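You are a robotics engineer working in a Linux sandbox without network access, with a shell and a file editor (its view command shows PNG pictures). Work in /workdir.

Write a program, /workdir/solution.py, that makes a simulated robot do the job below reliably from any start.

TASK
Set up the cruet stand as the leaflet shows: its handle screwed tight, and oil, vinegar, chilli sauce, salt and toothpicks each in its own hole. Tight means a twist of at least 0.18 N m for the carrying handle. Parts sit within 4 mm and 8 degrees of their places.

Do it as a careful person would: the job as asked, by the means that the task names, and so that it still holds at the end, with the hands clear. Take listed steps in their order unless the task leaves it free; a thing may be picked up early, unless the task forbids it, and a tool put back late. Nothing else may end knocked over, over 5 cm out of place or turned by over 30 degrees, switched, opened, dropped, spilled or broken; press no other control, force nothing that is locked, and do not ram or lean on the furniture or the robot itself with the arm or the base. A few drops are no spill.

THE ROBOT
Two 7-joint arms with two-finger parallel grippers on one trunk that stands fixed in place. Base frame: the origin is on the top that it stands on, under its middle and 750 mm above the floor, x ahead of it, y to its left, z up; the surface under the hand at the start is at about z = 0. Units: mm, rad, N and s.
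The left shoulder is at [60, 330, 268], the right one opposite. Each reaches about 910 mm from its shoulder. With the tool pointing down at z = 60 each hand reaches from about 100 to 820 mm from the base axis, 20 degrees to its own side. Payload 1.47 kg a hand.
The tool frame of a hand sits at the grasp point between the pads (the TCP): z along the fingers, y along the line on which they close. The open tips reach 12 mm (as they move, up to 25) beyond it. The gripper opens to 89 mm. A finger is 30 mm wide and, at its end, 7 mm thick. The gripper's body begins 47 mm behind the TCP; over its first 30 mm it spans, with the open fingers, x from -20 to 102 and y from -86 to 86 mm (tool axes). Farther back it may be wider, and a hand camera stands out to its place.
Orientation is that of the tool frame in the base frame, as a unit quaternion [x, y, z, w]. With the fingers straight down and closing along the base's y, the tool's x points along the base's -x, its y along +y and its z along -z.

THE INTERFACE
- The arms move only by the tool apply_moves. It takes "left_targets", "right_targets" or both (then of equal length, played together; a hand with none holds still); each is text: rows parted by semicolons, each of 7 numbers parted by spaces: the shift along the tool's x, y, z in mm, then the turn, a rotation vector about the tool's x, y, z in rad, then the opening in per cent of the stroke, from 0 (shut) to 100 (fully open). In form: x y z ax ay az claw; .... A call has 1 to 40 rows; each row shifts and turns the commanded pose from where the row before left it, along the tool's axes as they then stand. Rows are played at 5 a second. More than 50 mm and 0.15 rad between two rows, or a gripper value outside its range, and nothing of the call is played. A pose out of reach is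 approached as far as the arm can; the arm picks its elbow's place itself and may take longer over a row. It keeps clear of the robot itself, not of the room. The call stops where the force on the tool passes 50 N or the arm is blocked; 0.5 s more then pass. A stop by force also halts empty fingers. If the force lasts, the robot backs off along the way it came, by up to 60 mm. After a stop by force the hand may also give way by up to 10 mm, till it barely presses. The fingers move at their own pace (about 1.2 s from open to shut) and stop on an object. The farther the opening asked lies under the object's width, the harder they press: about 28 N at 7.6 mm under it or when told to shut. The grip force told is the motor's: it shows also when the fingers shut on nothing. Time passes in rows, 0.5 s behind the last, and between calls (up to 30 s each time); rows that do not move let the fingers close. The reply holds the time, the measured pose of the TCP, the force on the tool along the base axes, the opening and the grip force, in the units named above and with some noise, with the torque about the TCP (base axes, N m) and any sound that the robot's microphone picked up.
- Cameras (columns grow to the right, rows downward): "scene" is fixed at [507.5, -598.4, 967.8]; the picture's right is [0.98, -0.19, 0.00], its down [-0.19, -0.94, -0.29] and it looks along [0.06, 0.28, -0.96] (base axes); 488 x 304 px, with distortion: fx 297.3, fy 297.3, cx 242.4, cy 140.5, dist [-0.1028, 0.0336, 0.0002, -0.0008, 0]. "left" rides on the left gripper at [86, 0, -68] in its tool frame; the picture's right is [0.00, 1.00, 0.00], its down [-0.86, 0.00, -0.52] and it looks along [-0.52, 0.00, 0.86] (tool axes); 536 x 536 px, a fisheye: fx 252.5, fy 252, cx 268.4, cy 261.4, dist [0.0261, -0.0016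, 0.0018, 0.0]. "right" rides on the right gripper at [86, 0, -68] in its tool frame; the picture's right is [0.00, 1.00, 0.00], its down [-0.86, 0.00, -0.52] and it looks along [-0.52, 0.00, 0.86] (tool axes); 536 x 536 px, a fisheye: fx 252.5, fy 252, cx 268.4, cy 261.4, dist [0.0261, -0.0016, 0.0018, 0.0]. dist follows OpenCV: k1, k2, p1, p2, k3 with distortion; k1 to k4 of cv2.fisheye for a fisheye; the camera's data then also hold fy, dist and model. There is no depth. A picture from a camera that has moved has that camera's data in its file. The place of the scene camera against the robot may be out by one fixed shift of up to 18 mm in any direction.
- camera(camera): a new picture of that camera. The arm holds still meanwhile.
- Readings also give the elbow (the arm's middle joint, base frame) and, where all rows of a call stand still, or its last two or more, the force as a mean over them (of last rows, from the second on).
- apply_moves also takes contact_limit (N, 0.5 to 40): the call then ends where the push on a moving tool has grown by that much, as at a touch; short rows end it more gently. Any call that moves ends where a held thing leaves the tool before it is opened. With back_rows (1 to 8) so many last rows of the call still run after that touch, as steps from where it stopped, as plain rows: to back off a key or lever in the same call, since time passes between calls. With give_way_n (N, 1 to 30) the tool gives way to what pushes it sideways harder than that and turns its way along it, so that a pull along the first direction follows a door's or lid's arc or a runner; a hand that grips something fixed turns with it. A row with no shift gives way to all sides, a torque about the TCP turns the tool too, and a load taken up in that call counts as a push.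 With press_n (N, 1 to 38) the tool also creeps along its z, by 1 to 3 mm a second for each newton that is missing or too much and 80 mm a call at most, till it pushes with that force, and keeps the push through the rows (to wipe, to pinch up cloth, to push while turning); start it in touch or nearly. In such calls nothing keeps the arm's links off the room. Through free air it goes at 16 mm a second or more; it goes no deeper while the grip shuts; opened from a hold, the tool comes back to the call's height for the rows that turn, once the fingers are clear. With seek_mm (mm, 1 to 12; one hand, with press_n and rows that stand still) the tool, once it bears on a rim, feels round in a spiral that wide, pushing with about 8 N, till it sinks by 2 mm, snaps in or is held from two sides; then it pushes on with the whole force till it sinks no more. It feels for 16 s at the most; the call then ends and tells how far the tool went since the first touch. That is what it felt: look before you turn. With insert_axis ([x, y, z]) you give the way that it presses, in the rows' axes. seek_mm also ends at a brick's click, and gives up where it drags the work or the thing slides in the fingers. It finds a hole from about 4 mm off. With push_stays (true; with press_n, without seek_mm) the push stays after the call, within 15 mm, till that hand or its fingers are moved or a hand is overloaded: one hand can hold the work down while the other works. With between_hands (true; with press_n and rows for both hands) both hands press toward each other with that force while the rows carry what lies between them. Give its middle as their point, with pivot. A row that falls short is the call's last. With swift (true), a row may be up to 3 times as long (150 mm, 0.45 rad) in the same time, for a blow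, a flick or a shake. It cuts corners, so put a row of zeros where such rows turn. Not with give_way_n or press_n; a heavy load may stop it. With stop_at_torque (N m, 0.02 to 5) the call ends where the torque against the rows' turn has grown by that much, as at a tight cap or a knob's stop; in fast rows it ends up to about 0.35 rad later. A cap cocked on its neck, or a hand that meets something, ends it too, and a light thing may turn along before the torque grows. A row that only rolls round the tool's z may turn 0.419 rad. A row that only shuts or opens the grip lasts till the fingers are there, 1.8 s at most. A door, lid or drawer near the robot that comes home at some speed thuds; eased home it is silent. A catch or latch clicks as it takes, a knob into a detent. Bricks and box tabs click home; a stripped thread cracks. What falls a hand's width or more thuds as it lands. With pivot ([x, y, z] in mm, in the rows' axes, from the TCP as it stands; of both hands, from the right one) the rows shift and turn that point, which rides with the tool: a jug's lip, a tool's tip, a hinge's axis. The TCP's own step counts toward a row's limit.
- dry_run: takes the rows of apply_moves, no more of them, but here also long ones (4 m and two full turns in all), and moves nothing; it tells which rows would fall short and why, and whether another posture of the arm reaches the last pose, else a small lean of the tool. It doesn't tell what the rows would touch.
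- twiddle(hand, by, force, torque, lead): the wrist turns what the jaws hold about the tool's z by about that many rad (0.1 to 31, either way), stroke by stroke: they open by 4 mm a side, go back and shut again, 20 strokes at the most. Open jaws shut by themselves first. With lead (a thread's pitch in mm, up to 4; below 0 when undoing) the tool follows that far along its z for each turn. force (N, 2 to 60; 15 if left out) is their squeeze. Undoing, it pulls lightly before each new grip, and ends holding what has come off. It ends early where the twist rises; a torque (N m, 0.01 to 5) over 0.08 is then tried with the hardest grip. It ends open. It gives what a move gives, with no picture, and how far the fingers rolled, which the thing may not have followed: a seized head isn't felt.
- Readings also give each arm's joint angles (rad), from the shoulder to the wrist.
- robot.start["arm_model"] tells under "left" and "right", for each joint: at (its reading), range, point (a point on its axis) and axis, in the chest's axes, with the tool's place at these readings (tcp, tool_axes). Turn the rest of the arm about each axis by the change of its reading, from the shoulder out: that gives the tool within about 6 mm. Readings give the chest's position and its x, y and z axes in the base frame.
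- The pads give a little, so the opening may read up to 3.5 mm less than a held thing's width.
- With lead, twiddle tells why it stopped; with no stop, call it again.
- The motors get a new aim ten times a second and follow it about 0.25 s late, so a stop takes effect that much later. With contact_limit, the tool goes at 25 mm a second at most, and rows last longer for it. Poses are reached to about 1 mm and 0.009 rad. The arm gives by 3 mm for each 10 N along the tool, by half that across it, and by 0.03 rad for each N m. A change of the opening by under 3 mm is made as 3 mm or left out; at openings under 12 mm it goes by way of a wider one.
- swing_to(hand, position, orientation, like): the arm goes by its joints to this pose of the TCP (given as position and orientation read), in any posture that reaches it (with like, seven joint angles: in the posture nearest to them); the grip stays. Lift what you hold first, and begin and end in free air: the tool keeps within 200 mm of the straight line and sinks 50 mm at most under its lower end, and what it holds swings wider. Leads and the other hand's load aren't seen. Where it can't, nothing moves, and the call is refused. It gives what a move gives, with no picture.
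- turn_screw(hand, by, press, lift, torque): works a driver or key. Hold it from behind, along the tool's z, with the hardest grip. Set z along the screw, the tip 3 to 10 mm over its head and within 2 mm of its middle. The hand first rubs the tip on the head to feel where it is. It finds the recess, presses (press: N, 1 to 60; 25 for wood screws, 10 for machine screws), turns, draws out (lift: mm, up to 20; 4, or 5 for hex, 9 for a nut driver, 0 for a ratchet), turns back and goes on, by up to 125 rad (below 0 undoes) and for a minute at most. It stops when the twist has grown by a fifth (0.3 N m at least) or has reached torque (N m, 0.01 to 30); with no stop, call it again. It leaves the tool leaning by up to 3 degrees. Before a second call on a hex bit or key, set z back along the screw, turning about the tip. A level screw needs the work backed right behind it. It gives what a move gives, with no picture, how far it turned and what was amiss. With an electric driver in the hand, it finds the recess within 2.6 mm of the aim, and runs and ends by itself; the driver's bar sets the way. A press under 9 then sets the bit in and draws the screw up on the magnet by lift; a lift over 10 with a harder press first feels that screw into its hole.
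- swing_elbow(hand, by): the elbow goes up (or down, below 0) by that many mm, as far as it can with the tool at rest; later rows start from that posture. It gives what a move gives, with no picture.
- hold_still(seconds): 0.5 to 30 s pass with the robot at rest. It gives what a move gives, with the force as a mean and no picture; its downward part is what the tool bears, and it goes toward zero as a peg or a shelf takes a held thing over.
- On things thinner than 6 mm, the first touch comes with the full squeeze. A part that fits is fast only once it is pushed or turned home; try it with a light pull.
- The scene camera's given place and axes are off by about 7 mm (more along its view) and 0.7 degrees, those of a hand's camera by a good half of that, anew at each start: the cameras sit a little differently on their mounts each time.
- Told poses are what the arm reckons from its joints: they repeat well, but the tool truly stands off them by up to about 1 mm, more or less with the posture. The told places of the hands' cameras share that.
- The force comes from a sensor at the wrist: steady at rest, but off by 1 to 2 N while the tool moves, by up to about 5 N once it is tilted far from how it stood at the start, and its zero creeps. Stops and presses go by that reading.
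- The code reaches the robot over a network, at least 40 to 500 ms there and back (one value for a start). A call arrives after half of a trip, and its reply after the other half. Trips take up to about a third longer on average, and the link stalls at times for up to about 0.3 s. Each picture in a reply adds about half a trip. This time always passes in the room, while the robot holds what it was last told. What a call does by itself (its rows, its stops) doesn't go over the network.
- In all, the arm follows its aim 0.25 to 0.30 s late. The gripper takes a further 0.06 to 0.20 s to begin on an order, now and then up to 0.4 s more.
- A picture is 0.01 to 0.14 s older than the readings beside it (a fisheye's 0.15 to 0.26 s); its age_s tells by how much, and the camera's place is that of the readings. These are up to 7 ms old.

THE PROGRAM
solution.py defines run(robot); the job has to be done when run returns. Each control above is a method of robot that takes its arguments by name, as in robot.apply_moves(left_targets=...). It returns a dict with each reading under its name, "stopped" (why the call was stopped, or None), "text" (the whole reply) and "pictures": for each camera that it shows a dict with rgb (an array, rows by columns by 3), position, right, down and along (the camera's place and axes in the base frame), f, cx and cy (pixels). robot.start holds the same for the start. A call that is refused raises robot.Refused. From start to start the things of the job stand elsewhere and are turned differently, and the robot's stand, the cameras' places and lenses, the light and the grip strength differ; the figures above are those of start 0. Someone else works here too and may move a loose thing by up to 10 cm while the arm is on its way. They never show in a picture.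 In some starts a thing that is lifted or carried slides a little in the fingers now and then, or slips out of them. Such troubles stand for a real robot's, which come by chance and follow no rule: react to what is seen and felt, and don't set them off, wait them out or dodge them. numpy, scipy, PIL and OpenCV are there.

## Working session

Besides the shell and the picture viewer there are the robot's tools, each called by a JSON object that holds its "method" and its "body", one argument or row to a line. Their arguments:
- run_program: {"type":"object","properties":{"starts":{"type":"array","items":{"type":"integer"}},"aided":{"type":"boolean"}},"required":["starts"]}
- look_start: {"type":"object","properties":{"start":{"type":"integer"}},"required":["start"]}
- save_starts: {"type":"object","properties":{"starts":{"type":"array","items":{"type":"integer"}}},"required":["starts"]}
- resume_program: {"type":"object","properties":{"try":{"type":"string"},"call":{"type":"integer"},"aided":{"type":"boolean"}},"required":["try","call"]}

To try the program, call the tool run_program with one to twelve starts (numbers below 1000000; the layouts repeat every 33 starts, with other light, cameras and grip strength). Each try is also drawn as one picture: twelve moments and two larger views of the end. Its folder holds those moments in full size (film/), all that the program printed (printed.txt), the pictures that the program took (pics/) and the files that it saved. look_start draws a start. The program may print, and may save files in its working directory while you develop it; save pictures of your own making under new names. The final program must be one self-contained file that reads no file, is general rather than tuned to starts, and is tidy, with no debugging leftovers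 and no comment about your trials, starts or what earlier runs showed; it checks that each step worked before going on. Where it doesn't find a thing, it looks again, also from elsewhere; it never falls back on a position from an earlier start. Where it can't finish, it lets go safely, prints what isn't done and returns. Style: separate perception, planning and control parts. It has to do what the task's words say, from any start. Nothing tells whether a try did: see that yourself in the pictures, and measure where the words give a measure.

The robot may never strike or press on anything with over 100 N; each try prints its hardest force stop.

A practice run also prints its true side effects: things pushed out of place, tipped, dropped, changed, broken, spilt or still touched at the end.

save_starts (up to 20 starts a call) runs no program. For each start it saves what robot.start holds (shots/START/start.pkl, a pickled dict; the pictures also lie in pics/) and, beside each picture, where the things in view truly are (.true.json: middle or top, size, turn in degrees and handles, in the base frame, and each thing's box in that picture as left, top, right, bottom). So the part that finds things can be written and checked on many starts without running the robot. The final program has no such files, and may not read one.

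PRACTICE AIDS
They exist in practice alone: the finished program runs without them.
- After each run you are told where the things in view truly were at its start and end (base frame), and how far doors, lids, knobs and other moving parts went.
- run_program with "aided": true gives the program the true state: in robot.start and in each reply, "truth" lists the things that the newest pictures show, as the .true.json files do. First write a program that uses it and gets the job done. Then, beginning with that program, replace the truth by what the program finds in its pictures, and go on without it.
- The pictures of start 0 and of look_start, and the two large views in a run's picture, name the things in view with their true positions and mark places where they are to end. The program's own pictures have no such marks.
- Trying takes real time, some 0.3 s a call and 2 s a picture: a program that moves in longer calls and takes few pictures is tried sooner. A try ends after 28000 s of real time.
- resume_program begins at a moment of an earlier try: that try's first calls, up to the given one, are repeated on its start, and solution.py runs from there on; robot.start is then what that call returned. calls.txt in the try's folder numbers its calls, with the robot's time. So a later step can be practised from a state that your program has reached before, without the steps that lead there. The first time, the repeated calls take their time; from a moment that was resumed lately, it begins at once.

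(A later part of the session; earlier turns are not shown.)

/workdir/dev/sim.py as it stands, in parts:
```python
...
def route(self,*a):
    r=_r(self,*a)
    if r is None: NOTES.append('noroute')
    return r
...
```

```bash
cd /workdir && cat src/20_perception.py src/22_fit.py
```

```text
# ======================================================================================
# PERCEPTION: from pictures to the poses of things
# ======================================================================================

def edge_field(light, faint):
    """Edges as (cos, sin) of twice their normal's angle; faint ones count for less."""
    shade = np.log(light + 0.01)
    across, down = (cv2.Sobel(shade, -1, *order, scale=1 / 8) for order in ((1, 0), (0, 1)))
    doubled = np.dstack([np.sum(across ** 2 - down ** 2, axis=2), np.sum(2 * across * down, axis=2)])
    return doubled / (length(doubled) + faint)[..., None]


class View:
    """One picture with its camera, and for each pixel how far its line of sight is free of the robot."""

    FAR = 5000.0

    def __init__(self, picture, robot_balls, mount_error=np.eye(4)):
        self.told = pose(picture["position"])
        axes = np.transpose([picture["right"], picture["down"], picture["along"]])
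        self.told[:3, :3] = Rotation.from_matrix(axes).as_matrix()
        self.frame = self.told @ mount_error
        self.fisheye = picture.get("model") == "fisheye"
        self.distortion = picture["dist"]
        self.focal = np.array([picture["f"], picture["fy"]])
        self.centre = np.array([picture["cx"], picture["cy"]])
        self.light = (np.asarray(picture["rgb"], np.float32) / 255) ** 2.2
        self.smooth = cv2.GaussianBlur(self.light, (0, 0), 0.6)
        self.free = self._free_range(robot_balls)
        self._edge_maps = {}

    @property
    def eye(self):
        return place_of(self.frame)

    def _image_radius(self, angle):
        k = self.distortion
        if self.fisheye:
            return angle * np.polyval([k[3], k[2], k[1], k[0], 1], angle ** 2)
        slope = np.tan(np.minimum(angle, 1.1))
        return slope * np.polyval([k[4], k[1], k[0], 1], slope ** 2)

    def _free_range(self, balls):
        rows, columns = self.light.shape[:2]
        flat = (grid(np.arange(0.5, rows, 2), np.arange(0.5, columns, 2))[:, ::-1] - self.centre) / self.focal
        angles = np.linspace(0, 1.5 if self.fisheye else 1.1, 100)
        angle = np.interp(length(flat), self._image_radius(angles), angles)
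        rays = np.c_[flat * (np.sin(angle) / (length(flat) + 1e-9))[:, None], np.cos(angle)].astype(np.float32)
        centres = transform(inverse(self.frame), balls[:, :3])
        distance = length(centres)
        free = np.where(angle < 1.08, 2 * self.FAR, 0).astype(np.float32)
        for centre, far, radius in zip(centres, distance, balls[:, 3] + 2 + 0.01 * distance):
            if far > 1.3 * radius and centre[2] > 0:
                covered = rays @ centre.astype(np.float32) > np.sqrt(far ** 2 - radius ** 2)
                free[covered] = np.minimum(free[covered], far - radius - 30)
        free = free.reshape((rows + 1) // 2, -1)
        free[[0, 1, -2, -1]] = free[:, [0, 1, -2, -1]] = 0
        return cv2.resize(free, (columns, rows), interpolation=cv2.INTER_NEAREST)

    def pixels(self, points, frame=None):
        frame = self.frame if frame is None else frame
        local = (points - place_of(frame)) @ frame[:3, :3]
        aside = length(local[..., :2]) + 1e-9
        scale = self._image_radius(np.minimum(np.arctan2(aside, local[..., 2]), 1.6)) / aside
        return self.centre + self.focal * local[..., :2] * scale[..., None]

    def read(self, image, pixels, smooth=cv2.INTER_LINEAR):
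        """Values of an image at pixels given in any array shape; zero outside."""
        flat = pixels.reshape(-1, 2).astype(np.float32)
        padded = np.pad(flat, ((0, 1024 - len(flat) % 1024), (0, 0))).reshape(-1, 1024, 2)
        values = cv2.remap(image, padded, None, smooth).reshape((-1,) + image.shape[2:])
        return values[:len(flat)].reshape(pixels.shape[:-1] + image.shape[2:])

    def edge_map(self, tolerance):
        """The picture's edge field, spread over a tolerance in pixels."""
        if tolerance not in self._edge_maps:
            field = edge_field(self.smooth, 0.015) * (self.free > self.FAR)[..., None]
            self._edge_maps[tolerance] = cv2.GaussianBlur(field, (0, 0), tolerance)
        return self._edge_maps[tolerance]

    def shows(self, pixels, distance=FAR):
        return self.read(self.free, pixels, cv2.INTER_NEAREST) > distance


# How dark the leaflet and the table round it are, in 20 mm squares.
INK, LEAFLET_PRINT = " .:-=+*#%", ["%.:---:----..:::.....:%",
                                    "%.   .:...:....::...::%",
                                    "%    ..   .:. .::.:.:.%",
                                    "%            .. . =...%",
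                                    "% --   +*+:  ..  .*--.%",
                                    "% #%#+.**#+.===:.=*+=.%",
                                    "%  :+: :=*=.=+++:=*++:%",
                                    "%        .   :=-..:=:.%",
                                    "%.       ..   :::.::..%",
                                    "%        #-.  :--==--.%",
                                    "%  :    -#=+: +%%%%%%-%",
                                    "% :+-. +*%##+.+%%%%%%-%",
                                    "% =++- +#%%#%-+#%%%%%-%",
                                    "%  :=:  .=#%+ =**####-%",
                                    "%         .-....:::::-%",
                                    "%%%%%%%%%%%%%%%%%%%%%%%"]


def search(score, guesses, steps, keep=12, rounds=3):
    """The best of the guesses after they have been refined on ever finer grids, and its score."""
    offsets = grid(*[np.array([-0.5, 0, 0.5]) * step if step else [0] for step in steps])
    for refinement in range(rounds + 1):
        scores = np.concatenate([score(part) for part in np.array_split(guesses, len(guesses) // 2000 + 1)])
        best = np.argsort(-scores)[:keep]
        if refinement == rounds:
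            return guesses[best[0]], scores[best[0]]
        guesses = (guesses[best, None] + offsets / 2 ** refinement).reshape(-1, len(steps))


def find_leaflet(views):
    """Pose of the leaflet's board, by correlation with its print; None if it isn't seen."""
    paper = -np.array([INK.index(mark) for row in LEAFLET_PRINT for mark in row], float)
    squares = np.c_[grid(np.arange(290, -11, -20), np.arange(-220, 221, 20))[:, ::-1], 0 * paper]
    blues = [cv2.GaussianBlur(np.sqrt(view.light[..., 2]), (0, 0), 5 if view.fisheye else 2.5) for view in views]

    def boards(guesses):
        return pose(guesses * (1, 1, 0), guesses * Z) @ pose(2 * Z, (np.pi / 2 - LEAFLET_LEAN) * X)

    def score(guesses):
        frames, total = boards(guesses), 0
        for view, blue in zip(views, blues):
            facing = np.sum((view.eye - place_of(frames)) * frames[:, :3, 2], axis=1) > 60
            pixels = view.pixels(transform(frames[facing], squares))
            seen, value = view.shows(pixels), view.read(blue, pixels)
            count = seen.sum(axis=1) + 1e-6
            a, b = [seen * (v - (np.sum(seen * v, axis=1) / count)[:, None]) for v in (value, paper)]
            match = np.zeros(len(frames))
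            match[facing] = count * np.maximum(np.sum(a * b, axis=1) / (length(a) * length(b) + 1e-6), 0) ** 4
            total = total + match
        return total

    steps = (25, 25, np.pi / 18)
    guesses = grid(np.arange(100, 650, steps[0]), np.arange(-450, 451, steps[1]), np.arange(-np.pi, np.pi, steps[2]))
    best, evidence = search(score, guesses, steps, keep=30, rounds=4)
    return boards(best) if evidence > 50 else None


# A pose that is roughly known: it may be off by spread (3 shifts, 3 turns) in the anchor's axes.
Guess = namedtuple("Guess", "frame anchor spread")
Sighting = namedtuple("Sighting", "frame support points")


def resting(name, frame, spread=10.0):
    return Guess(frame, pose(middle_of(name, frame)), (spread, spread, 0.5, 0.002, 0.002, spread / 60))


def propped(name, frame):
    """What has fallen may rest on other things, at any height and slant."""
    return Guess(frame, pose(middle_of(name, frame)), (4, 4, 6, 0.1, 0.1, 0.06))


def pinched(frame, tool):
    """Between the pads a thing can slide and swivel, but hardly move across them."""
    return Guess(frame, tool @ pose(12 * Z), (3, 0.4, 3, 0.006, 0.07, 0.08))


def varied(guess, change):
    return guess.anchor @ pose(change[..., :3], change[..., 3:]) @ inverse(guess.anchor) @ guess.frame


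def in_sight(view, points, things):
    """Which points the view shows, with neither the robot nor one of the things in between."""
    distance = length(view.eye - points)
    seen = view.shows(view.pixels(points), distance)
    shares = np.minimum(np.r_[1:16:1.5, 16:160:4, 160:450:8] / distance[seen, None], 1)
    rays = points[seen, None] + shares[..., None] * (view.eye - points[seen, None])
    hidden = np.zeros(len(rays), bool)
    for name, frame in things.items():
        hidden |= np.any(SHAPES[name].distance(transform(inverse(frame), rays), reach=0.0) < -0.3, axis=1)
    seen[seen] = ~hidden
    return seen


def visible_outline(view, name, things):
    """The edges of a thing that the view shows, in the thing's own frame."""
    eye = transform(inverse(things[name]), [view.eye])[0]
    local, along = SHAPES[name].outline(eye)
    end_on = np.abs(np.sum(along * (eye - local), axis=1)) > 0.9 * length(eye - local)
    keep = ~end_on & in_sight(view, transform(things[name], local), things)
    return local[keep], along[keep]


def edge_normals(view, points, along, camera=None):
    pixels = view.pixels(points, camera)
    tangent = view.pixels(points + 0.5 * along, camera) - pixels
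    return pixels, tangent[..., ::-1] * (-1, 1) / (length(tangent)[..., None] + 1e-9)


def edge_match(view, pixels, normals, tolerance):
    """How well each of a stack of outlines lies on the picture's edges."""
    doubled = np.stack([normals[..., 0] ** 2 - normals[..., 1] ** 2, 2 * np.prod(normals, axis=-1)], axis=-1)
    return np.sum(view.read(view.edge_map(tolerance), pixels) * doubled, axis=(1, 2))


def edge_offsets(view, pixels, normals, reach, distance):
    """How far along its normal the picture's edge lies from each pixel; nan where there is none."""
    if reach > 10:  # so far off, only the outline as a whole can be told from other edges
        shifts = grid(*[np.arange(-reach, reach + 1, 1.5)] * 2)
        return normals @ shifts[np.argmax(edge_match(view, pixels + shifts[:, None], normals, 1.5))]
    steps = np.arange(-reach - 1.5, reach + 1.51, 0.5)
    line = pixels[:, None] + steps[:, None] * normals[:, None]
    beside = (normals[:, ::-1] * (1, -1))[:, None]
    profile = sum(view.read(view.smooth, line + side * beside, cv2.INTER_CUBIC) for side in (-1, 0, 1)) / 3
    slope = length(profile[:, 2:] - profile[:, :-2])
    before, here, after, steps = slope[:, :-2], slope[:, 1:-1], slope[:, 2:], steps[2:-2]
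    peaks = (here >= after) & (here > before) & (here > 0.04 * length(profile[:, 2:-2]) + 0.002)
    peaks &= view.shows(line[:, 2:-2], distance[:, None])
    best = np.arange(len(pixels)), np.argmax(here * peaks * np.exp(-(steps / reach) ** 2), axis=1)
    between = 0.25 * (before - after)[best] / ((before - 2 * here + after)[best] - 1e-9)
    return np.where(peaks[best], steps[best[1]] + between, np.nan)


def fit(views, guesses, things, reaches=(6, 6, 4, 4, 3, 2, 2), mount_spread=(1e-3,) * 3 + (1e-5,) * 3):
    """Moves the guessed things until their edges lie on those in the pictures.

    With a mount_spread the camera's seat on the hand is fitted too. Returns a Sighting
    for each thing, and the camera's correction.
    """
    names = list(guesses)
    state = np.zeros((len(names) + 1, 6))
    prior = 1 / np.square(np.concatenate([guesses[name].spread for name in names] + [mount_spread]))

    def moved():
        return {name: varied(guess, change) for (name, guess), change in zip(guesses.items(), state)}

    def leverage(frame, points, pull):
        return np.c_[pull @ frame[:3, :3], np.cross(points - place_of(frame), pull) @ frame[:3, :3]]

    for stage, reach in enumerate(reaches):
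        frames = moved()
        if stage in (0, len(reaches) - 2):
            outlines = [(view, index, *visible_outline(view, name, things | frames))
                        for view in views for index, name in enumerate(names)]
        stiffness, force = np.diag(prior), -prior * state.ravel()
        hits, counts = np.zeros((2, len(names)))
        for view, index, local, along in outlines:
            if len(local) < 10:
                continue
            frame, camera = frames[names[index]], view.frame @ pose(*state[-1].reshape(2, 3))
            points = transform(frame, local)
            pixels, normals = edge_normals(view, points, along @ frame[:3, :3].T, camera)
            offset = np.nan_to_num(edge_offsets(view, pixels, normals, reach, length(points - view.eye)), nan=1e3)
            pull = np.sum((view.pixels(points + np.eye(3)[:, None], camera) - pixels) * normals, axis=-1).T
            slope = np.c_[leverage(guesses[names[index]].anchor, points, pull), -leverage(camera, points, pull)]
            weight = 0.5 / (1 + (offset / (0.4 * reach)) ** 2) ** 2
            columns = np.r_[6 * index:6 * index + 6, -6:0]
            stiffness[np.ix_(columns, columns)] += slope.T @ (weight[:, None] * slope)
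            force[columns] += slope.T @ (weight * offset)
            hits[index] += np.sum(np.abs(offset) < 1)
            counts[index] += len(offset)
        state += np.linalg.solve(stiffness, force).reshape(-1, 6)
    sightings = {name: Sighting(frame, hit / max(count, 1), count)
                 for (name, frame), hit, count in zip(moved().items(), hits, counts)}
    return sightings, pose(*state[-1].reshape(2, 3))


def hunt(views, name, guess, things):
    """The pose whose outline matches best, in a wide range round a guess."""
    random = np.random.default_rng(0)
    spread = 2.5 * np.array(guess.spread)
    changes = random.uniform(-1.5, 1.5, (1500, 6)) * spread
    outlines = [[part[::len(part) // 90 + 1] for part in visible_outline(view, name, things | {name: guess.frame})]
                for view in views]
    for stage, tolerance in enumerate((4, 4, 2.5, 2.5, 1.5, 1.5)):
        frames, score = varied(guess, changes), 0
        for view, (local, along) in zip(views, outlines):
            pixels, normals = edge_normals(view, transform(frames, local), along @ np.swapaxes(frames[:, :3, :3], 1, 2))
            score = score + edge_match(view, pixels, normals, tolerance)
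        best = changes[np.argsort(-score)[:15]]
        changes = np.vstack([best, np.repeat(best, 25, axis=0) + random.normal(size=(375, 6)) * spread * 0.25 * 0.6 ** stage])
    return varied(guess, best[0])


def track(views, name, guess, things):
    """Sighting of a thing near a guess, with a wider search if it isn't right there."""
    sighting = fit(views, {name: guess}, things)[0][name]
    if sighting.support < 0.6 and sighting.points >= 25:
        found = guess._replace(frame=hunt(views, name, guess, things))
        other = fit(views, {name: found}, things, (4, 4, 3, 2, 2))[0][name]
        if other.support * other.points > 1.25 * sighting.support * sighting.points:
            return other
    return sighting
```

```bash
cd /workdir && cat src/24_detect.py; cat dev/trace.py; cat dev/summ.sh; cat dev/ctx.sh
```

```text
# Colours as (hue, blueness, brightness), each taken against the table's: mean and spread.
COLOURS = {"table": ((-0.02, 0.0, 0.0), (0.14, 0.4, 0.9)), "light wood": ((-0.22, 0.15, 0.7), (0.09, 0.25, 0.55)),
           "dark wood": ((0.35, 0.5, -1.1), (0.17, 0.25, 0.9)), "pale": ((-0.06, 0.72, 0.2), (0.14, 0.27, 1.0)),
           "green": ((-1.45, -1.0, -1.4), (0.45, 0.7, 0.7)), "maroon": ((1.35, 1.25, -1.9), (0.5, 0.65, 0.7)),
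           "red": ((1.8, 0.25, -1.6), (0.6, 0.38, 0.6)), "yellow": ((-0.75, -1.35, -0.9), (0.35, 0.6, 0.7))}
# The colour of each thing; of a round one between two heights.
PAINT = {BASE: [("dark wood", 0, 0)], PLATE: [("light wood", 0, 0)], OIL: [("green", 55, 118)],
         VINEGAR: [("maroon", 55, 118)], CHILLI: [("red", 42, 88)], TOOTHPICKS: [("yellow", 8, 70)],
         SALT: [("pale", 10, 62)], HANDLE: [("pale", 6, 60), ("dark wood", 82, 102)]}


def tones(light):
    red, green, blue = np.moveaxis(np.log(light + 0.004), -1, 0)
    return np.stack([red - green + 0.62 * (blue - green), blue - green, (red + green + blue) / 3], axis=-1)


def table_tone(views, spots):
    """The usual tone at these spots of the table, which tells the light and the camera's cast."""
    pixels = [view.pixels(spots) for view in views]
    return np.median(np.vstack([tones(view.read(view.smooth, p)[view.shows(p)]) for view, p in zip(views, pixels)]), axis=0)


def colour_odds(light, table):
    """For each pixel, how likely it is to be of each of the COLOURS."""
    means, spreads = np.moveaxis(np.array(list(COLOURS.values()), np.float32), 1, 0)
    misfit = np.sum(((tones(light) - table.astype(np.float32))[..., None, :] - means) ** 2 / spreads ** 2, axis=-1)
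    odds = (1 + misfit / 6) ** -4.5 / np.prod(spreads, axis=1)
    return odds / (odds.sum(axis=-1, keepdims=True) + 0.01)


def paint_points(name):
    """Points in a thing, and the number of the colour that should be seen toward each."""
    shape = SHAPES[name]
    if shape.round:
        rows = [(0, 0, z, list(COLOURS).index(colour)) for colour, *span in PAINT[name] for z in np.linspace(*span, 6)]
    else:
        top = shape.boxes[0][1, 2]
        sheet = grid(np.arange(-84, 85, 12), np.arange(-48, 49, 12), [top - 3], [list(COLOURS).index(PAINT[name][0][0])])
        rows = sheet[shape.distance(sheet[:, :3]) < -2.5] + (0, 0, 3, 0)
    return np.array(rows)[:, :3], np.array(rows)[:, 3].astype(int)


def colour_match(views, name, things, table):
    """Share of a thing's places in the pictures that have its colour."""
    points, colours = paint_points(name)
    points = transform(things[name], points)
    others = {other: frame for other, frame in things.items() if other != name}
    odds = []
    for view in views:
        seen = colour_odds(view.read(view.smooth, view.pixels(points)), table)[np.arange(len(colours)), colours]
        odds += list(seen[in_sight(view, points, others)])
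    return np.mean(odds) if odds else 0.0


class TopView:
    """Edges and colours in level slices of the room, averaged over several views."""

    CELL, CELLS = 2.5, 400

    def __init__(self, views, middle, table):
        self.views, self.table = views, table
        self.corner = np.array(middle[:2]) - self.CELL * self.CELLS / 2
        self.places = self.corner + self.CELL * grid(range(self.CELLS), range(self.CELLS)).reshape(self.CELLS, -1, 2)
        self._odds = [colour_odds(view.smooth, table) for view in views]
        self._slices = {}

    def slice(self, height):
        if height not in self._slices:
            total, count = 0, 0.7
            for view, odds in zip(self.views, self._odds):
                pixels = view.pixels(np.dstack([self.places, np.full(self.places.shape[:2], height)]))
                seen = cv2.erode(view.shows(pixels).astype(np.uint8), np.ones((3, 3)))[..., None]
                edges = cv2.GaussianBlur(edge_field(view.read(view.smooth, pixels), 0.04), (0, 0), 1.0)
                colours = [view.read(np.ascontiguousarray(part), pixels) for part in np.split(odds, 2, axis=2)]
                total, count = total + np.dstack([edges, *colours]) * seen, count + seen
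            self._slices[height] = np.ascontiguousarray(np.moveaxis(total / count, 2, 0), np.float32)
        return self._slices[height]

    def scores(self, name, frame):
        """How well the thing would match at each place, if it were shifted there from this pose."""
        shape = SHAPES[name]
        local, along = shape.outline(transform(inverse(frame), [1e5 * Z])[0])
        edges, along = transform(frame, local), along @ frame[:3, :3].T
        paints, colours = paint_points(name)
        paints = transform(frame, paints)
        if not shape.round:
            levels, band = np.unique([round(frame[2, 3] + high[2]) for _, high in shape.boxes]), 2
        elif is_lying(frame):
            levels, band = np.round(paints[:1, 2]), 4
        else:
            levels, band = np.arange(20, 190, 25), 7
        keep = (np.abs(edges[:, 2, None] - levels).min(axis=1) < band) & (np.abs(along[:, 2]) < 0.5)
        edges, along = edges[keep], along[keep]
        round_it = paints + (shape.radius + 18) * SPINS[::4, None, :3, 0] * shape.round
        marks = [(edges, 0, 2 * (along[:, 0] ** 2 - along[:, 1] ** 2)), (edges, 1, -4 * along[:, 0] * along[:, 1]),
                 (paints, 2 + colours, 1.0), (round_it, 2 + colours, -0.5 * shape.round)]
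        kernels = np.zeros((len(levels), 2 + len(COLOURS), 101, 101), np.float32)
        for points, channel, weight in marks:
            level = np.abs(points[..., 2, None] - levels).argmin(axis=-1)
            cell = np.round(points[..., :2] / self.CELL).astype(int) + 50
            np.add.at(kernels, (level, channel, cell[..., 0], cell[..., 1]), weight / level.size)
        return sum(cv2.filter2D(self.slice(levels[level])[channel], -1, kernels[level, channel], borderType=cv2.BORDER_CONSTANT)
                   for level, channel in zip(*np.nonzero(kernels.any(axis=(2, 3)))))

    def candidates(self, name, frames, free, count=3):
        """The best places for a thing, each with the best of the given poses."""
        scores = np.array([self.scores(name, frame) for frame in frames])
        best = np.where(free, scores.max(axis=0), -np.inf)
        for _ in range(count):
            cell = np.unravel_index(np.argmax(best), best.shape)
            yield pose((*self.places[cell], 0)) @ frames[np.argmax(scores[:, cell[0], cell[1]])]
            best[length(self.places - self.places[cell]) < 30] = -np.inf


class Tracker:
    """Keeps the poses of the things up to date from the pictures of the working hand."""

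    def __init__(self):
        self.things = {}
        self.assembled = [BASE]
        self.table = None
        self.mount_error = np.eye(4)

    @property
    def stand(self):
        """The part by which the stand is seen best."""
        return PLATE if PLATE in self.assembled else BASE

    def loose(self):
        return [name for name in (PLATE, OIL, VINEGAR, CHILLI, TOOTHPICKS, HANDLE, SALT) if name not in self.assembled]

    def before_leaflet(self, along, ahead):
        """Places on the table, measured from the middle of the leaflet's lower edge."""
        leaflet = self.things[LEAFLET]
        foot = pose(place_of(leaflet) * (1, 1, 0), heading(leaflet[:3, 0]) * Z)
        return transform(foot, grid(along, np.negative(ahead), [0]))

    def update(self, name, frame):
        if name == self.stand and name in self.things:
            change = frame @ inverse(self.things[name])
            self.things.update({part: change @ self.things[part] for part in self.assembled})
        self.things[name] = frame

    def confirm(self, views, name, guess):
        """Updates a thing's pose if the pictures show it near the guess, and tells whether they do."""
        sighting = track(views, name, guess, self.things)
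        seen = sighting.points >= 25 and sighting.support > 0.45
        if seen:
            self.update(name, sighting.frame)
        return seen

    def sits_in_place(self, views, name):
        """Whether an assembled part is seen on its seat. Its depth and lean are measured too."""
        seat = self.things[name]
        guess = Guess(seat, pose(middle_of(name, seat)), (2, 2, 3, 0.04, 0.04, 1e-3))
        seen = fit(views, {name: guess}, self.things, (5, 5, 4, 3, 2, 2))[0][name]
        offset = length(middle_of(name, seen.frame) - middle_of(name, seat))
        return seen.points >= 25 and seen.support > 0.45 and offset < 4 and lean_of(seen.frame) < np.radians(8)

    def is_gone(self, view, name):
        """Whether a thing should be in plain view but isn't there."""
        if length(middle_of(name, self.things[name]) - view.eye) > 400:
            return False
        sighting = fit([view], {name: resting(name, self.things[name], 3)}, self.things, (3, 2, 2))[0][name]
        return sighting.points >= 70 and sighting.support < 0.3

    def calibrate(self, views, frames, first_reaches=(8, 8)):
        """Finds how the camera really sits on the hand, from things seen from several sides."""
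        guesses = {name: resting(name, frame) for name, frame in frames.items()}
        reaches = first_reaches + (6, 6, 4, 4, 3, 2, 2)
        sightings, correction = fit(views, guesses, self.things, reaches, (4, 4, 7) + (0.01,) * 3)
        self.mount_error = self.mount_error @ correction
        for view in views:
            view.frame = view.told @ self.mount_error
        return sightings

    def find_all(self, views, least_support, held=None):
        """Looks for the stand and every loose thing; returns the names of those not found."""
        leaflet = find_leaflet(views)
        if leaflet is not None:
            self.things[LEAFLET] = leaflet
        first = self.table is None
        if first:
            self.table = table_tone(views, self.before_leaflet(range(-250, 251, 10), range(30, 380, 10)))
        middle = self.before_leaflet([0], [230])[0]
        top = TopView(views, middle, self.table)
        if first:
            upright = {name: next(top.candidates(name, [np.eye(4)], self._free(top))) for name in CONDIMENTS}
            self.calibrate(views, upright, first_reaches=(30, 30, 18, 12))
            top = TopView(views, middle, self.table)
        wanted = [name for name in [self.stand] + self.loose() if name != held]
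        known = {name: [resting(name, frame, 3)] for name, frame in self.things.items()}
        missing = [name for name in wanted if not self._identify(views, name, known.get(name, []), least_support)]
        for name in set(missing) - {self.stand}:
            self.things.pop(name, None)
        while missing:  # each thing that is found may explain why another one is partly hidden
            found = [name for name in missing
                     if self._identify(views, name, chain(known.get(name, []), self._likely(top, name)), least_support)]
            if not found:
                break
            missing = [name for name in missing if name not in found]
        if self.stand == PLATE:
            self.assembled += [name for name in wanted if name not in missing + self.assembled and self._is_seated(name)]
        return missing

    def _is_seated(self, name):
        seat = self.things[PLATE] @ SEATS[name][0]
        return length(middle_of(name, self.things[name]) - middle_of(name, seat)) < 4

    def _free(self, top, ignore=()):
        """Where on the table there is room for the middle of another thing."""
        points = np.dstack([top.places, np.full(top.places.shape[:2], 6.0)])
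        free = np.ones(points.shape[:2], bool)
        for name, frame in self.things.items():
            local = transform(inverse(frame), points)
            if name == LEAFLET:
                free &= (np.abs(local[..., 0]) > 215) | (local[..., 2] > 0)
            elif name not in ignore:
                free &= SHAPES[name].distance(local, 10.0) > 5
        return free

    def _likely(self, top, name):
        """Guesses for where a thing stands out most in the top view: on the table first, then on top of others."""
        if SHAPES[name].round:
            attitudes = [np.eye(4)[None], [lying(name, 0, 0, direction) for direction in np.radians(range(0, 360, 10))]]
        else:
            height = WALL_TOP if name == self.stand == PLATE else 0
            attitudes = [pose(height * Z, np.outer(np.radians(range(0, 360 if name == PLATE else 180, 5)), Z))]
        free = self._free(top, self.assembled if name == self.stand else ())
        for frames in attitudes[::-1 if name == HANDLE else 1]:
            yield from (resting(name, frame, 6) for frame in top.candidates(name, frames, free))
        free = self._free(top, list(SHAPES))
        for height in (15, 50) if name != self.stand else ():
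            for frames in attitudes:
                yield from (propped(name, frame) for frame in top.candidates(name, raised(frames, height), free, 2))

    def _identify(self, views, name, guesses, least_support):
        """Takes, of the guesses that show a thing's colours, the one with the best outline; tells if there is one."""
        best, best_merit = None, least_support
        for guess in guesses:
            seen = track(views, name, guess, self.things)
            merit = seen.support - guess.spread[3]  # one that may lean finds more edges by chance
            if seen.points >= 25 and merit > best_merit and self._has_colours(views, name, seen.frame):
                best, best_merit = seen.frame, merit
            if best_merit > 0.65:
                break
        if best is not None:
            self.update(name, best)
        return best is not None

    def _has_colours(self, views, name, frame):
        crowded = name == PLATE == self.stand
        return crowded or colour_match(views, name, self.things | {name: frame}, self.table) > 0.2


# ---------------- dev: logging ----------------
import time, pickle, functools
np.set_printoptions(precision=1, suppress=True, linewidth=200)
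NAMES = {'cruet base':BASE,'cruet plate':PLATE,'carrying handle':HANDLE,'olive oil cruet':OIL,'vinegar cruet':VINEGAR,'chilli sauce cruet':CHILLI,'salt shaker':SALT,'toothpick holder':TOOTHPICKS,'leaflet':LEAFLET}
HELD=[None,None];TRUTH = {}; LOG = {'n':0}
def true_frame(t):
    n=NAMES[t['name']];c=np.array(t['centre']);a=np.radians(t['yaw'])
    if n==LEAFLET: return pose(c*(1,1,0),a*Z)@pose((0,-96.5,2),(np.pi/2-.5)*X)
    if t['tilt']>60: return lying(n,c[0],c[1],a)
    return pose((c[0],c[1],t['foot_top_z'][0]),a*Z)
def brief(f): return f"{place_of(f)} yaw {np.degrees(heading(f[:3,2] if is_lying(f) else f[:3,0])):.1f} lean {np.degrees(lean_of(f)):.1f}"
class Spy:
    def __init__(s,r):
        s.r=r;s.Refused=r.Refused;s.start=r.start;s.note(r.start)
    def note(s,rep):
        for t in rep.get('truth') or []:
            n=NAMES[t['name']];o=TRUTH.get(n)
            if o and n!=HELD[0] and n!=HELD[1] and length(np.subtract(o['centre'],t['centre']))>12: print(f" JUMP {n} {o['centre']} -> {t['centre']} tilt {t['tilt']} held {HELD}")
            TRUTH[n]=t
    def __getattr__(s,k):
        def call(**a):
            try: rep=getattr(s.r,k)(**a)
            except s.Refused as e: print('   REFUSED',k,e);raise
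            LOG['n']+=1;s.note(rep);h=a.get('hand') or ('left' if 'left_targets' in a else 'right')
            if k=='dry_run':
                if 'fall short' in rep['text']: print('   dry:',rep['text'][:200])
            elif k not in('camera','hold_still'):
                o={x:y for x,y in a.items() if x not in('hand','position','orientation','like') and 'targets' not in x}
                dq=f" dq {np.abs(np.array(rep[h+'_joint angles'])-a['like']).max():.2f} q {np.round(a['like'],1)}" if k=='swing_to' else ''
                print(f"  #{LOG['n']} {rep['clock']:.0f}s {k[:5]} {o or ''} p {rep[h+'_position']} w {rep[h+'_width']}/{rep[h+'_grip_force']:.0f} F {rep[h+'_ft_force']} Tz {rep[h+'_torque'][2]}{dq}",'STOP '+rep['stopped'].replace('the force on the tool changed by as much as was asked','touch')[:70] if rep['stopped'] else '',[l for l in rep['text'].split('\n') if 'sound' in l or 'leant' in l] or '')
            return rep
        return call
_View=View;VIEWS=[]
class View(_View):
    def __init__(s,picture,balls,mount):
        super().__init__(picture,balls,mount);s.n=len(VIEWS);VIEWS.append(0)
        p=dict(picture);p['rgb']=cv2.imencode('.png',np.asarray(p['rgb']))[1]
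        pickle.dump(dict(pic=p,balls=balls,mount=mount,truth=dict(TRUTH),call=LOG['n']),open(f'view{s.n:03d}.pkl','wb'))
FITS=[]
_fit=fit
def fit(views,guesses,things,*a,**k):
    t=time.process_time();r=_fit(views,guesses,things,*a,**k)
    FITS.append(dict(views=[v.n for v in views],guesses={n:tuple(g) for n,g in guesses.items()},things=dict(things),a=a,k=k,res={n:tuple(s) for n,s in r[0].items()},mount=r[1]));pickle.dump(FITS,open('fits.pkl','wb'))
    for n,s in r[0].items():
        if a and a[0]==(3,2,2) and s.support>.5 or s.points<1: continue
        d=middle_of(n,s.frame)-middle_of(n,guesses[n].frame)
        e=middle_of(n,s.frame)-TRUTH[n]['centre'] if n in TRUTH else ''
        print(f" fit{len(FITS)-1} {n}: {brief(s.frame)} moved {d} sup {s.support:.2f}/{s.points:.0f} err {e}",f"truetilt {TRUTH[n]['tilt']}" if n in TRUTH else '')
    if len(a)>1: print(' mount',place_of(r[1]),np.degrees(turn_of(r[1])),f'{time.process_time()-t:.1f}s')
    return r
def timed(cls,name,show=lambda r:''):
    f=getattr(cls,name)
    @functools.wraps(f)
    def g(*a,**k):
        t=time.process_time();r=f(*a,**k);print(f" {name} {time.process_time()-t:.1f}s",show(r));return r
    setattr(cls,name,g)
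timed(Planner,'transfers',lambda r:[(round(float(t.cost),1),round(np.degrees(np.pi-lean_of(t.pick.way[0]))),round(t.opening)) for t in r[:2]])
timed(Planner,'route',lambda r:None if r is None else len(r))
timed(Planner,'strokes',lambda r:[(round(float(t.cost),1),float(r[1][t.index])) for t in r[0][:1]])
def named(cls,name):
    f=getattr(cls,name)
    @functools.wraps(f)
    def g(self,*a,**k):
        print(f" == {name}",*[x for x in a if isinstance(x,str)]);r=f(self,*a,**k)
        if name=='lower': print(f' height {self.load.name} {r:.1f}')
        if name=='take_hold': HELD[:]=[self.load.name,HELD[0]]
        return r
    setattr(cls,name,g)
for _n in 'survey take_hold carry lower let_go set_down insert verify views_of_stand'.split(): named(Worker,_n)
_cm=colour_match
def colour_match(*a):
    r=_cm(*a);print(f"     colour {r:.2f}") if r<.35 else 0;return r
_run=run
def run(robot):
    import sys, traceback
    out=sys.stdout;sys.stdout=open('log.txt','w',buffering=1)
    try: _run(Spy(robot))
    except SystemExit: pass
    except BaseException: traceback.print_exc(file=sys.stdout);print(traceback.format_exc()[-300:],file=out);raise SystemExit
    finally:
        print(' FINAL',{n:(t['centre'],t['yaw'],t['tilt']) for n,t in TRUTH.items()})
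        sys.stdout=out;print(''.join(l for l in open('log.txt') if l[0]!=' ')[-400:])
#!/bin/bash
# summ.sh RUNNUMBER : margins of a batch
for d in /workdir/runs/$1_*; do echo -n "${d##*start} grip $(grep -o ' w [0-9.]*/[0-9]*' $d/log.txt | cut -d/ -f2 | sort -n | tail -1) h:"; grep "^ height" $d/log.txt | awk '{printf " %s", $NF}'; echo -n " | seeks $(grep -c seek_mm $d/log.txt) strokes $(grep -c '^ strokes' $d/log.txt) runin $(grep -c stop_at_torque $d/log.txt) surveys $(grep -c '== survey' $d/log.txt) vos $(grep -c '== views_of' $d/log.txt) refused $(grep -c REFUSED $d/log.txt) noroute $(grep -c 'route.*None' $d/log.txt) glidestops $(grep -E "contact_limit': (6|8|10)\}.*STOP|swing.*STOP" $d/log.txt | wc -l)"; echo; done
#!/bin/bash
# ctx.sh rundir [lines before] [max events]
grep -m ${3:-3} -B${2:-8} -E "^[A-Z]" runs/$1/log.txt | cut -c1-200 | sed -e 's/the commanded pose.*//' -e "s/{'contact_limit': \([0-9]*\)}/cl\1/"
```

```bash
cd /workdir && grep -n -E "REFUSED|route.*None|^[A-Z]|JUMP" runs/030_start154/log.txt runs/030_start150/log.txt runs/030_start156/log.txt | cut -c1-330
```

```text
runs/030_start154/log.txt:5: route 6.3s None
runs/030_start154/log.txt:6: route 5.7s None
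runs/030_start154/log.txt:103:   REFUSED swing_to it found no way there; nothing moved
runs/030_start154/log.txt:105:   REFUSED swing_to it found no way there; nothing moved
runs/030_start154/log.txt:107:   REFUSED swing_to it found no way there; nothing moved
runs/030_start154/log.txt:109:   REFUSED swing_to it found no way there; nothing moved
runs/030_start154/log.txt:111:   REFUSED swing_to it found no way there; nothing moved
runs/030_start154/log.txt:229:Setback: the plate is no longer where it was.
runs/030_start154/log.txt:328:Setback: the vinegar is not in the fingers.
runs/030_start154/log.txt:376:Setback: the vinegar has shifted too far in the fingers.
runs/030_start154/log.txt:563:All parts are in their places. The handle is tight, at 0.30 N m.
runs/030_start150/log.txt:4: route 5.1s None
runs/030_start150/log.txt:5: route 5.5s None
runs/030_start150/log.txt:391:   REFUSED swing_to it found no way there; nothing moved
runs/030_start150/log.txt:393:   REFUSED swing_to it found no way there; nothing moved
runs/030_start150/log.txt:465:All parts are in their places. The handle is tight, at 0.24 N m.
runs/030_start156/log.txt:351:   REFUSED swing_to it found no way there; nothing moved
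runs/030_start156/log.txt:418:All parts are in their places. The handle is tight, at 0.28 N m.
```

```bash
cd /workdir && awk 'length>120{print FILENAME": "FNR": "length}' src/*.py; python -m pyflakes tmp/lib.py 2>&1 | head; ls dev; ls start0/pics
```

```text
src/10_models.py: 363: 126
src/22_fit.py: 135: 126
src/24_detect.py: 22: 124
src/24_detect.py: 40: 121
src/24_detect.py: 104: 128
src/24_detect.py: 205: 121
src/30_planning.py: 296: 121
src/30_planning.py: 297: 126
src/45_worker.py: 188: 129
python3.13: No module named pyflakes
armview.py
base.py
boss.py
build.sh
caltest.py
cam.py
colours.py
ctx.sh
dbg1.py
dbg2.py
dbg3.py
det1.py
det2.py
drops.py
drops2.py
e1.py
e2.py
e3.py
e4.py
e5.py
e6.py
e7.py
e8.py
ed.py
geo.py
gridv.py
kin.py
leaf0.py
leaf1.py
leaf2.py
maps.py
mont.py
moved.py
only_survey.py
prof.py
refind.py
replay.py
sim.py
simmove.py
stop_plate.py
stub.py
summ.sh
supstat.py
trace.py
unwrap.py
zoom.py
000_left.json
000_left.png
000_right.json
000_right.png
000_scene.json
000_scene.png
```

```bash
cd /workdir && sed -n 1,22p runs/030_start154/log.txt | cut -c1-220; echo ...; sed -n 96,122p runs/030_start154/log.txt | cut -c1-220; echo ...; sed -n 360,392p runs/030_start154/log.txt | cut -c1-220
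```

```text
 route 0.0s 1
  #1 7s swing  p [467.6, 118.2, 350.8] w 88.8/0 F [0.0, -0.1, 0.0] Tz 0.0 dq 0.03 q [ 0.3 -0.1  0.2  1.7 -0.   1.5 -2.2]  
  #2 8s swing  p [399.2, 259.3, 430.8] w 88.8/0 F [-0.2, -0.2, -0.1] Tz 0.0 dq 0.03 q [ 0.2 -0.4  0.   1.8  0.   1.7 -2.2]  
 == survey
 route 6.3s None
 route 5.7s None
 route 0.1s 2
  #3 21s swing  p [403.6, -398.4, 394.2] w 88.8/0 F [-0.2, 0.3, -0.2] Tz 0.0 dq 0.02 q [-1.2 -0.6  0.7  1.9  0.4  1.7  2.6]  
  #4 24s swing  p [362.7, -415.1, 239.5] w 88.8/0 F [-0.4, 0.3, 0.0] Tz 0.01 dq 0.11 q [-1.6 -0.1  1.3  2.   0.1  1.7  1. ]  
  #5 26s swing  p [332.7, -402.8, 235.8] w 88.8/0 F [-0.4, 0.1, -0.1] Tz -0.01 dq 0.03 q [-1.9  0.5  1.8  2.1 -0.2  1.8 -0.5]  
  #6 29s swing  p [308.5, -452.2, 332.6] w 88.8/0 F [-0.1, 0.1, 0.2] Tz 0.0 dq 0.06 q [-2.3  1.   2.4  2.2 -0.5  1.8 -2.1]  
 route 0.0s 1
  #9 33s swing  p [443.1, -389.2, 317.3] w 88.8/0 F [-0.4, 0.2, 0.1] Tz 0.0 dq 0.01 q [-1.7  0.8  2.   1.9 -0.5  1.7 -1.7]  
  #10 35s swing  p [560.6, -306.4, 332.8] w 88.8/0 F [-0.2, 0.1, 0.0] Tz 0.0 dq 0.01 q [-1.2  0.6  1.6  1.6 -0.5  1.6 -1.5]  
 route 0.0s 1
  #13 38s swing  p [539.9, -286.4, 480.1] w 88.8/0 F [-0.1, 0.3, 0.3] Tz 0.0 dq 0.07 q [-1.6  0.1  1.8  1.4  0.   1.6 -1.5]  
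  #14 39s swing  p [585.5, -195.2, 479.6] w 88.8/0 F [-0.3, 0.1, 0.4] Tz -0.01 dq 0.03 q [-2.1 -0.3  1.9  1.2  0.5  1.7 -1.5]  
  #15 41s swing  p [684.6, -161.1, 334.9] w 88.8/0 F [-0.1, 0.2, 0.4] Tz 0.0 dq 0.03 q [-2.5 -0.8  2.1  1.   1.   1.7 -1.6]  
 route 0.0s 1
  #18 44s swing  p [662.9, -203.4, 353.3] w 88.8/0 F [-0.4, 0.0, 0.4] Tz 0.0 dq 0.04 q [-2.1 -0.5  1.9  1.4  0.6  1.4 -0.6]  
  #19 46s swing  p [635.7, -224.3, 335.0] w 88.8/0 F [-0.1, -0.1, 0.0] Tz 0.0 dq 0.04 q [-1.8 -0.3  1.8  1.7  0.2  1.   0.4]  
 route 0.0s 1
...
  #72 143s apply {'contact_limit': 4} p [467.3, -507.9, 32.3] w 57.5/0 F [-0.2, 0.0, 0.1] Tz 0.0  
  #73 145s apply  p [467.9, -508.0, 32.9] w 27.9/29 F [0.7, 0.3, 2.5] Tz 0.0  
  #74 148s apply  p [467.6, -508.7, 179.6] w 27.9/28 F [-0.6, 0.2, -0.5] Tz -0.02  
 fit29 handle: [ 567.4 -514.8  161.5] yaw 176.3 lean 88.7 moved [-0.4  0.3  1.5] sup 0.64/107 err [ 1.5 -0.2  1.7] truetilt 90
 == set_down
 == carry
 route 0.0s 1
   REFUSED swing_to it found no way there; nothing moved
 route 0.0s 1
   REFUSED swing_to it found no way there; nothing moved
 route 0.0s 1
   REFUSED swing_to it found no way there; nothing moved
 route 0.0s 1
   REFUSED swing_to it found no way there; nothing moved
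 route 0.0s 1
   REFUSED swing_to it found no way there; nothing moved
 route 0.1s 2
  #77 152s swing  p [394.1, -693.3, 144.2] w 27.9/28 F [-0.1, -0.3, -0.6] Tz 0.02 dq 0.08 q [-2.4 -0.   1.6  2.5 -0.7  0.2  1. ]  
  #78 154s swing  p [321.5, -675.4, 141.6] w 27.9/28 F [-0.2, -0.2, -0.9] Tz 0.0 dq 0.03 q [-2.3 -0.3  1.4  2.4  0.2  0.8  1.1]  
  #79 156s swing  p [438.3, -562.9, 199.4] w 27.9/28 F [-0.3, 0.4, -0.1] Tz -0.04 dq 0.07 q [-2.2 -0.5  1.3  2.3  1.   1.3  1.1]  
  #80 158s swing  p [510.9, -495.0, 195.6] w 27.9/28 F [-0.6, 0.2, -0.1] Tz -0.05 dq 0.07 q [-2.1 -0.7  1.4  2.4  1.5  1.4  1.1]  
 fit32 handle: [ 525.6 -487.    95.5] yaw 30.2 lean 0.6 moved [ 0.5 -0.   0.6] sup 0.66/110 err [-0.8 -0.3 -0.5] truetilt 1
  #84 163s apply {'contact_limit': 6} p [511.3, -495.4, 114.9] w 27.9/28 F [-0.4, 0.2, -0.1] Tz -0.04  
 fit35 handle: [ 525.7 -487.5   15.3] yaw 29.8 lean 0.5 moved [0.  0.3 0. ] sup 0.60/108 err [-0.6 -0.8  0.3] truetilt 2
  #87 165s apply {'contact_limit': 6} p [511.4, -495.4, 115.1] w 27.9/28 F [-0.5, 0.2, -0.2] Tz -0.04  
 == lower
  #88 167s apply {'contact_limit': 4} p [511.0, -495.1, 100.3] w 27.9/28 F [-0.4, 1.0, 0.9] Tz -0.05 STOP stopped in row 9 (right hand): touch; the commanded pose now lies on t 
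...
  #308 530s apply {'contact_limit': 6} p [761.1, -216.9, 169.6] w 51.7/0 F [-0.5, 0.2, -0.3] Tz -0.01  
 fit146 vinegar: [ 764.5 -217.     0.2] yaw 0.0 lean 0.0 moved [ 0.3 -0.1  0.1] sup 0.75/102 err [ 1.5 -0.  -0.2] truetilt 0
  #311 533s apply {'contact_limit': 4} p [762.3, -216.7, 124.5] w 51.7/0 F [-0.3, 0.0, -0.4] Tz -0.01  
  #312 535s apply  p [762.3, -217.0, 124.4] w 21.6/28 F [-0.5, 0.0, -0.4] Tz 0.0  
  #313 537s apply  p [761.8, -216.9, 194.5] w 21.6/28 F [-0.7, 0.4, -1.5] Tz -0.01  
 fit150 vinegar: [ 764.2 -216.9   70.5] yaw -0.2 lean 0.2 moved [0.4 0.  0.1] sup 0.74/70 err [1.4 0.  0.2] truetilt 0
 == insert
 == carry
 route 0.9s 3
  #316 541s swing  p [689.3, -254.5, 275.1] w 21.6/28 F [-0.5, 0.0, -2.0] Tz -0.01 dq 0.08 q [-2.4 -0.5  2.3  1.4  0.4  1.2  0.2]  
  #317 542s swing  p [604.4, -261.8, 303.8] w 21.6/28 F [-0.1, 0.0, -1.5] Tz 0.0 dq 0.14 q [-2.3 -0.1  2.4  1.8  0.   1.1  0.7]  
  #318 543s swing  p [485.2, -233.6, 293.2] w 21.6/28 F [-0.5, -0.2, -1.5] Tz 0.0 dq 0.11 q [-2.2  0.2  2.5  2.1 -0.2  1.2  1. ]  
  #319 544s swing  p [383.4, -237.0, 298.6] w 21.6/28 F [-0.6, 0.3, -1.8] Tz 0.0 dq 0.07 q [-2.2  0.7  2.7  2.4 -0.5  1.3  1.3]  
  #320 546s swing  p [414.8, -246.7, 232.6] w 21.6/28 F [-0.3, -0.2, -1.7] Tz 0.01 dq 0.07 q [-2.1  0.6  2.5  2.5 -0.6  1.1  1.4]  
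 fit154 vinegar: [ 415.7 -247.2  110.2] yaw -35.9 lean 1.8 moved [ 0.2 -0.3  1.3] sup 0.44/66 err [ 1.3 -0.3  5.8] truetilt 2
 fit155 vinegar: [ 413.1 -246.4  112.1] yaw -36.4 lean 5.1 moved [ 0.9 -0.7  1.6] sup 0.50/66 err [ 1.9 -1.2  7.5] truetilt 2
Setback: the vinegar has shifted too far in the fingers.
  #324 549s apply {'contact_limit': 10} p [414.3, -246.8, 278.8] w 21.6/28 F [-0.5, 0.4, -2.0] Tz -0.01  
 == set_down
 == carry
 route 0.3s 2
  #325 551s swing  p [432.7, -195.5, 324.2] w 21.6/28 F [-0.4, 0.3, -1.6] Tz 0.0 dq 0.10 q [-2.   0.5  2.6  2.2 -0.4  1.3  1.2]  
  #326 553s swing  p [537.1, -211.2, 281.3] w 21.6/28 F [-0.4, 0.3, -1.3] Tz -0.02 dq 0.16 q [-2.1  0.   2.4  1.9 -0.   1.1  0.5]  
  #327 554s swing  p [666.3, -304.4, 218.7] w 21.6/28 F [-0.2, 0.2, -2.0] Tz 0.0 dq 0.07 q [-2.4 -0.5  2.3  1.7  0.4  1.  -0.2]  
 == lower
  #329 563s apply {'contact_limit': 4} p [667.7, -304.9, 128.5] w 21.6/28 F [-0.4, 0.5, 0.2] Tz 0.0 STOP stopped in row 38 (right hand): touch; the commanded pose now lies on  
  #330 564s apply {'contact_limit': 4} p [667.8, -304.9, 128.4] w 21.6/28 F [-0.4, 0.1, 0.2] Tz 0.0 STOP stopped in row 3 (right hand): touch; the commanded pose now lies on t 
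 height vinegar 4.3
 == let_go
  #331 565s apply  p [667.8, -305.0, 128.3] w 33.6/0 F [-0.3, -0.1, -0.4] Tz 0.0  
  #332 569s apply {'contact_limit': 8} p [667.1, -305.4, 198.4] w 33.6/0 F [-0.4, 0.1, -0.8] Tz -0.01  
 == survey
 route 0.0s 1
```

```bash
cd /workdir && cat dev/sim.py; cat dev/simmove.py; grep -c "route.*None" runs/0{26,27,28,29,30}_*/log.txt | grep -v ":0"; grep -c "REFUSED" runs/0{26,27,28,29,30}_*/log.txt | grep -v ":0"
```

```text
"""Planning only: runs the job on true poses with a kinematic stand-in for the robot."""
import sys,json,glob,pickle,time;sys.path[:0]=['/workdir/dev','/workdir/tmp']
import lib;from lib import *
np.set_printoptions(precision=1,suppress=True,linewidth=200)
src=open('/workdir/dev/trace.py').read();exec(src[src.index('NAMES ='):src.index('def brief')])
class Robot:
    class Refused(Exception): pass
    def __init__(s,n):
        s.start=pickle.load(open(f'/workdir/shots/{n}/start.pkl','rb'));s.truth={}
        for f in glob.glob(f'/workdir/shots/{n}/pics/*true.json'):
            for t in json.load(open(f))['things']: s.truth[NAMES[t['name']]]=true_frame(t)
NOTES=[];W=[None]
def play(self,steps,**o):
    self.stopped=None
    if self.opening==0: self.width=24
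    else: self.width=self.opening
    for st in steps:
        self.tool=self.tool@st
        q,ok=self.model.solve(self.tool[None],self.joints);self.joints=q[0]
        if not ok[0] or self.model.slack(q[0])<0: NOTES.append(f'glide short {self.joints}')
    if o.get('press_n'): self.stopped='x' if o.get('stop_at_torque') else None;self.torque=np.array([0,0,.3])
    else: self.torque=np.zeros(3)
def swing(self,q): self.joints=q.copy();self.tool=self.model.tool(q);return True
Arm._play=play;Arm.swing=swing;Arm.can_glide=lambda s,t:True;Arm.picture=lambda s:None;Arm.settle=lambda s:None
Arm.feel_down=lambda s,t,enough:s.glide(raised(t,8))
Worker.view_of=lambda *a,**k:None
lib.find_leaflet=lambda v:W[0].truth[LEAFLET]
def confirm(self,views,name,guess,*a,**k): self.update(name,guess.frame);return True
Tracker.confirm=confirm;Tracker.is_gone=lambda *a:False;Tracker.calibrate=lambda *a:{}
Tracker.sits_in_place=lambda *a:True;lib.ATTEMPTS=4
def find_all(self,views,least,held=None):
    for n,f in W[0].truth.items(): self.things.setdefault(n,f)
    return []
Tracker.find_all=find_all
_t=Planner.transfers
def transfers(self,name,*a):
    t=time.process_time();r=_t(self,name,*a)
    NOTES.append(f"{name[:3]} {r[0].cost:.0f}/{np.degrees(np.pi-lean_of(r[0].pick.way[0])):.0f}/{r[0].opening:.0f}" if r else f'{name} NONE');return r
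Planner.transfers=transfers
_s=Planner.strokes
def strokes(self,*a):
    t=time.process_time();r,sw=_s(self,*a);NOTES.append(f"knob {r[0].cost:.0f}/{sw[r[0].index]}/{time.process_time()-t:.1f}s" if r else 'knob NONE');return r,sw
Planner.strokes=strokes
_r=Planner.route
def route(self,*a):
    r=_r(self,*a)
    if r is None: NOTES.append('noroute')
    return r
Planner.route=route
def one(n):
    NOTES.clear();W[0]=Robot(n);t=time.time()
    lib.print=lambda *a:NOTES.append(' '.join(map(str,a))) if str(a[0])[:3] not in('All',) else 0
    lib.run(W[0]);return f"{n} {time.time()-t:.0f}s "+'; '.join(NOTES)[:260]
if __name__=='__main__':
    import multiprocessing as mp
    with mp.Pool(2) as p:
        for r in p.imap(one,[int(a) for a in sys.argv[1:]] or range(33)): print(r,flush=True)
"""Planning only, with one thing moved by 60-100 mm."""
import sim;from sim import *
import os
def surface(n,f):
    p,_=SHAPES[n].outline(np.array([300,0,900.]));return transform(f,p)
def moved_one(k):
    rng=np.random.default_rng(k);n=k%33;R=Robot(n);T=R.truth
    name=os.environ.get('THING') or rng.choice([BASE,BASE,PLATE,PLATE,HANDLE,HANDLE,*CONDIMENTS])
    L=T[LEAFLET];foot=pose(place_of(L)*(1,1,0),heading(L[:3,0])*Z)
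    for _ in range(200):
        a=rng.uniform(0,6.3);c=middle_of(name,T[name])*(1,1,0)
        f=pose(c+rng.uniform(60,100)*np.array([np.cos(a),np.sin(a),0]))@spin(rng.uniform(-.3,.3))@pose(-c)@T[name]
        s=surface(name,f);gap=min(SHAPES[o].distance(transform(inverse(g),s)).min() for o,g in T.items() if o!=name)
        gap=min(gap,min(SHAPES[name].distance(transform(inverse(f),surface(o,g))).min() for o,g in T.items() if o!=name))
        loc=transform(inverse(foot),s)
        if gap>6 and np.abs(loc[:,0]).max()<390 and loc[:,1].min()>-430 and loc[:,1].max()<0 and length(s[:,:2]-(60,330*np.sign(c[1]))).min()>80: break
    T[name]=f;NOTES.clear();W[0]=R;t=time.time()
    lib.print=lambda *a:NOTES.append(' '.join(map(str,a)))
    lib.run(R);ok=NOTES[-1].startswith('All')
    return ok,f"{k} {name} gap {gap:.0f} {time.time()-t:.0f}s "+'; '.join(x for x in NOTES if x[:4]!='knob')[:230]
if __name__=='__main__':
    import multiprocessing as mp
    ks=[int(a) for a in sys.argv[1:]] or range(132);bad=0
    with mp.Pool(2) as p:
        for ok,r in p.imap(moved_one,ks):
            bad+=not ok
            if not ok or len(ks)<20: print(r,flush=True)
    print('bad',bad,'of',len(ks))
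runs/027_start135/log.txt:1
runs/030_start146/log.txt:1
runs/030_start150/log.txt:2
runs/030_start154/log.txt:2
runs/027_start132/log.txt:1
runs/030_start150/log.txt:2
runs/030_start154/log.txt:5
runs/030_start156/log.txt:1
```

```bash
cd /workdir && ls tmp | head -100; ls runs | tail -30 | tr '\n' ' '
```

```text
a.py
colours.pkl
e.py
geo.pkl
geo2.pkl
leafM.npy
lib.py
m.png
m0.png
m1.png
m2.png
mont.py
o0
o1
pc.txt
po.txt
ps.txt
pt.txt
simmove.txt
sol_keep.py
src_run020
tab.py
026_start120 026_start128 026_start99 027_start132 027_start133 027_start134 027_start135 027_start136 027_start137 028_start136 028_start138 028_start139 028_start140 028_start141 028_start142 028_start144 028_start145 029_start142 030_start146 030_start147 030_start148 030_start149 030_start150 030_start151 030_start152 030_start153 030_start154 030_start155 030_start156 030_start157 
```

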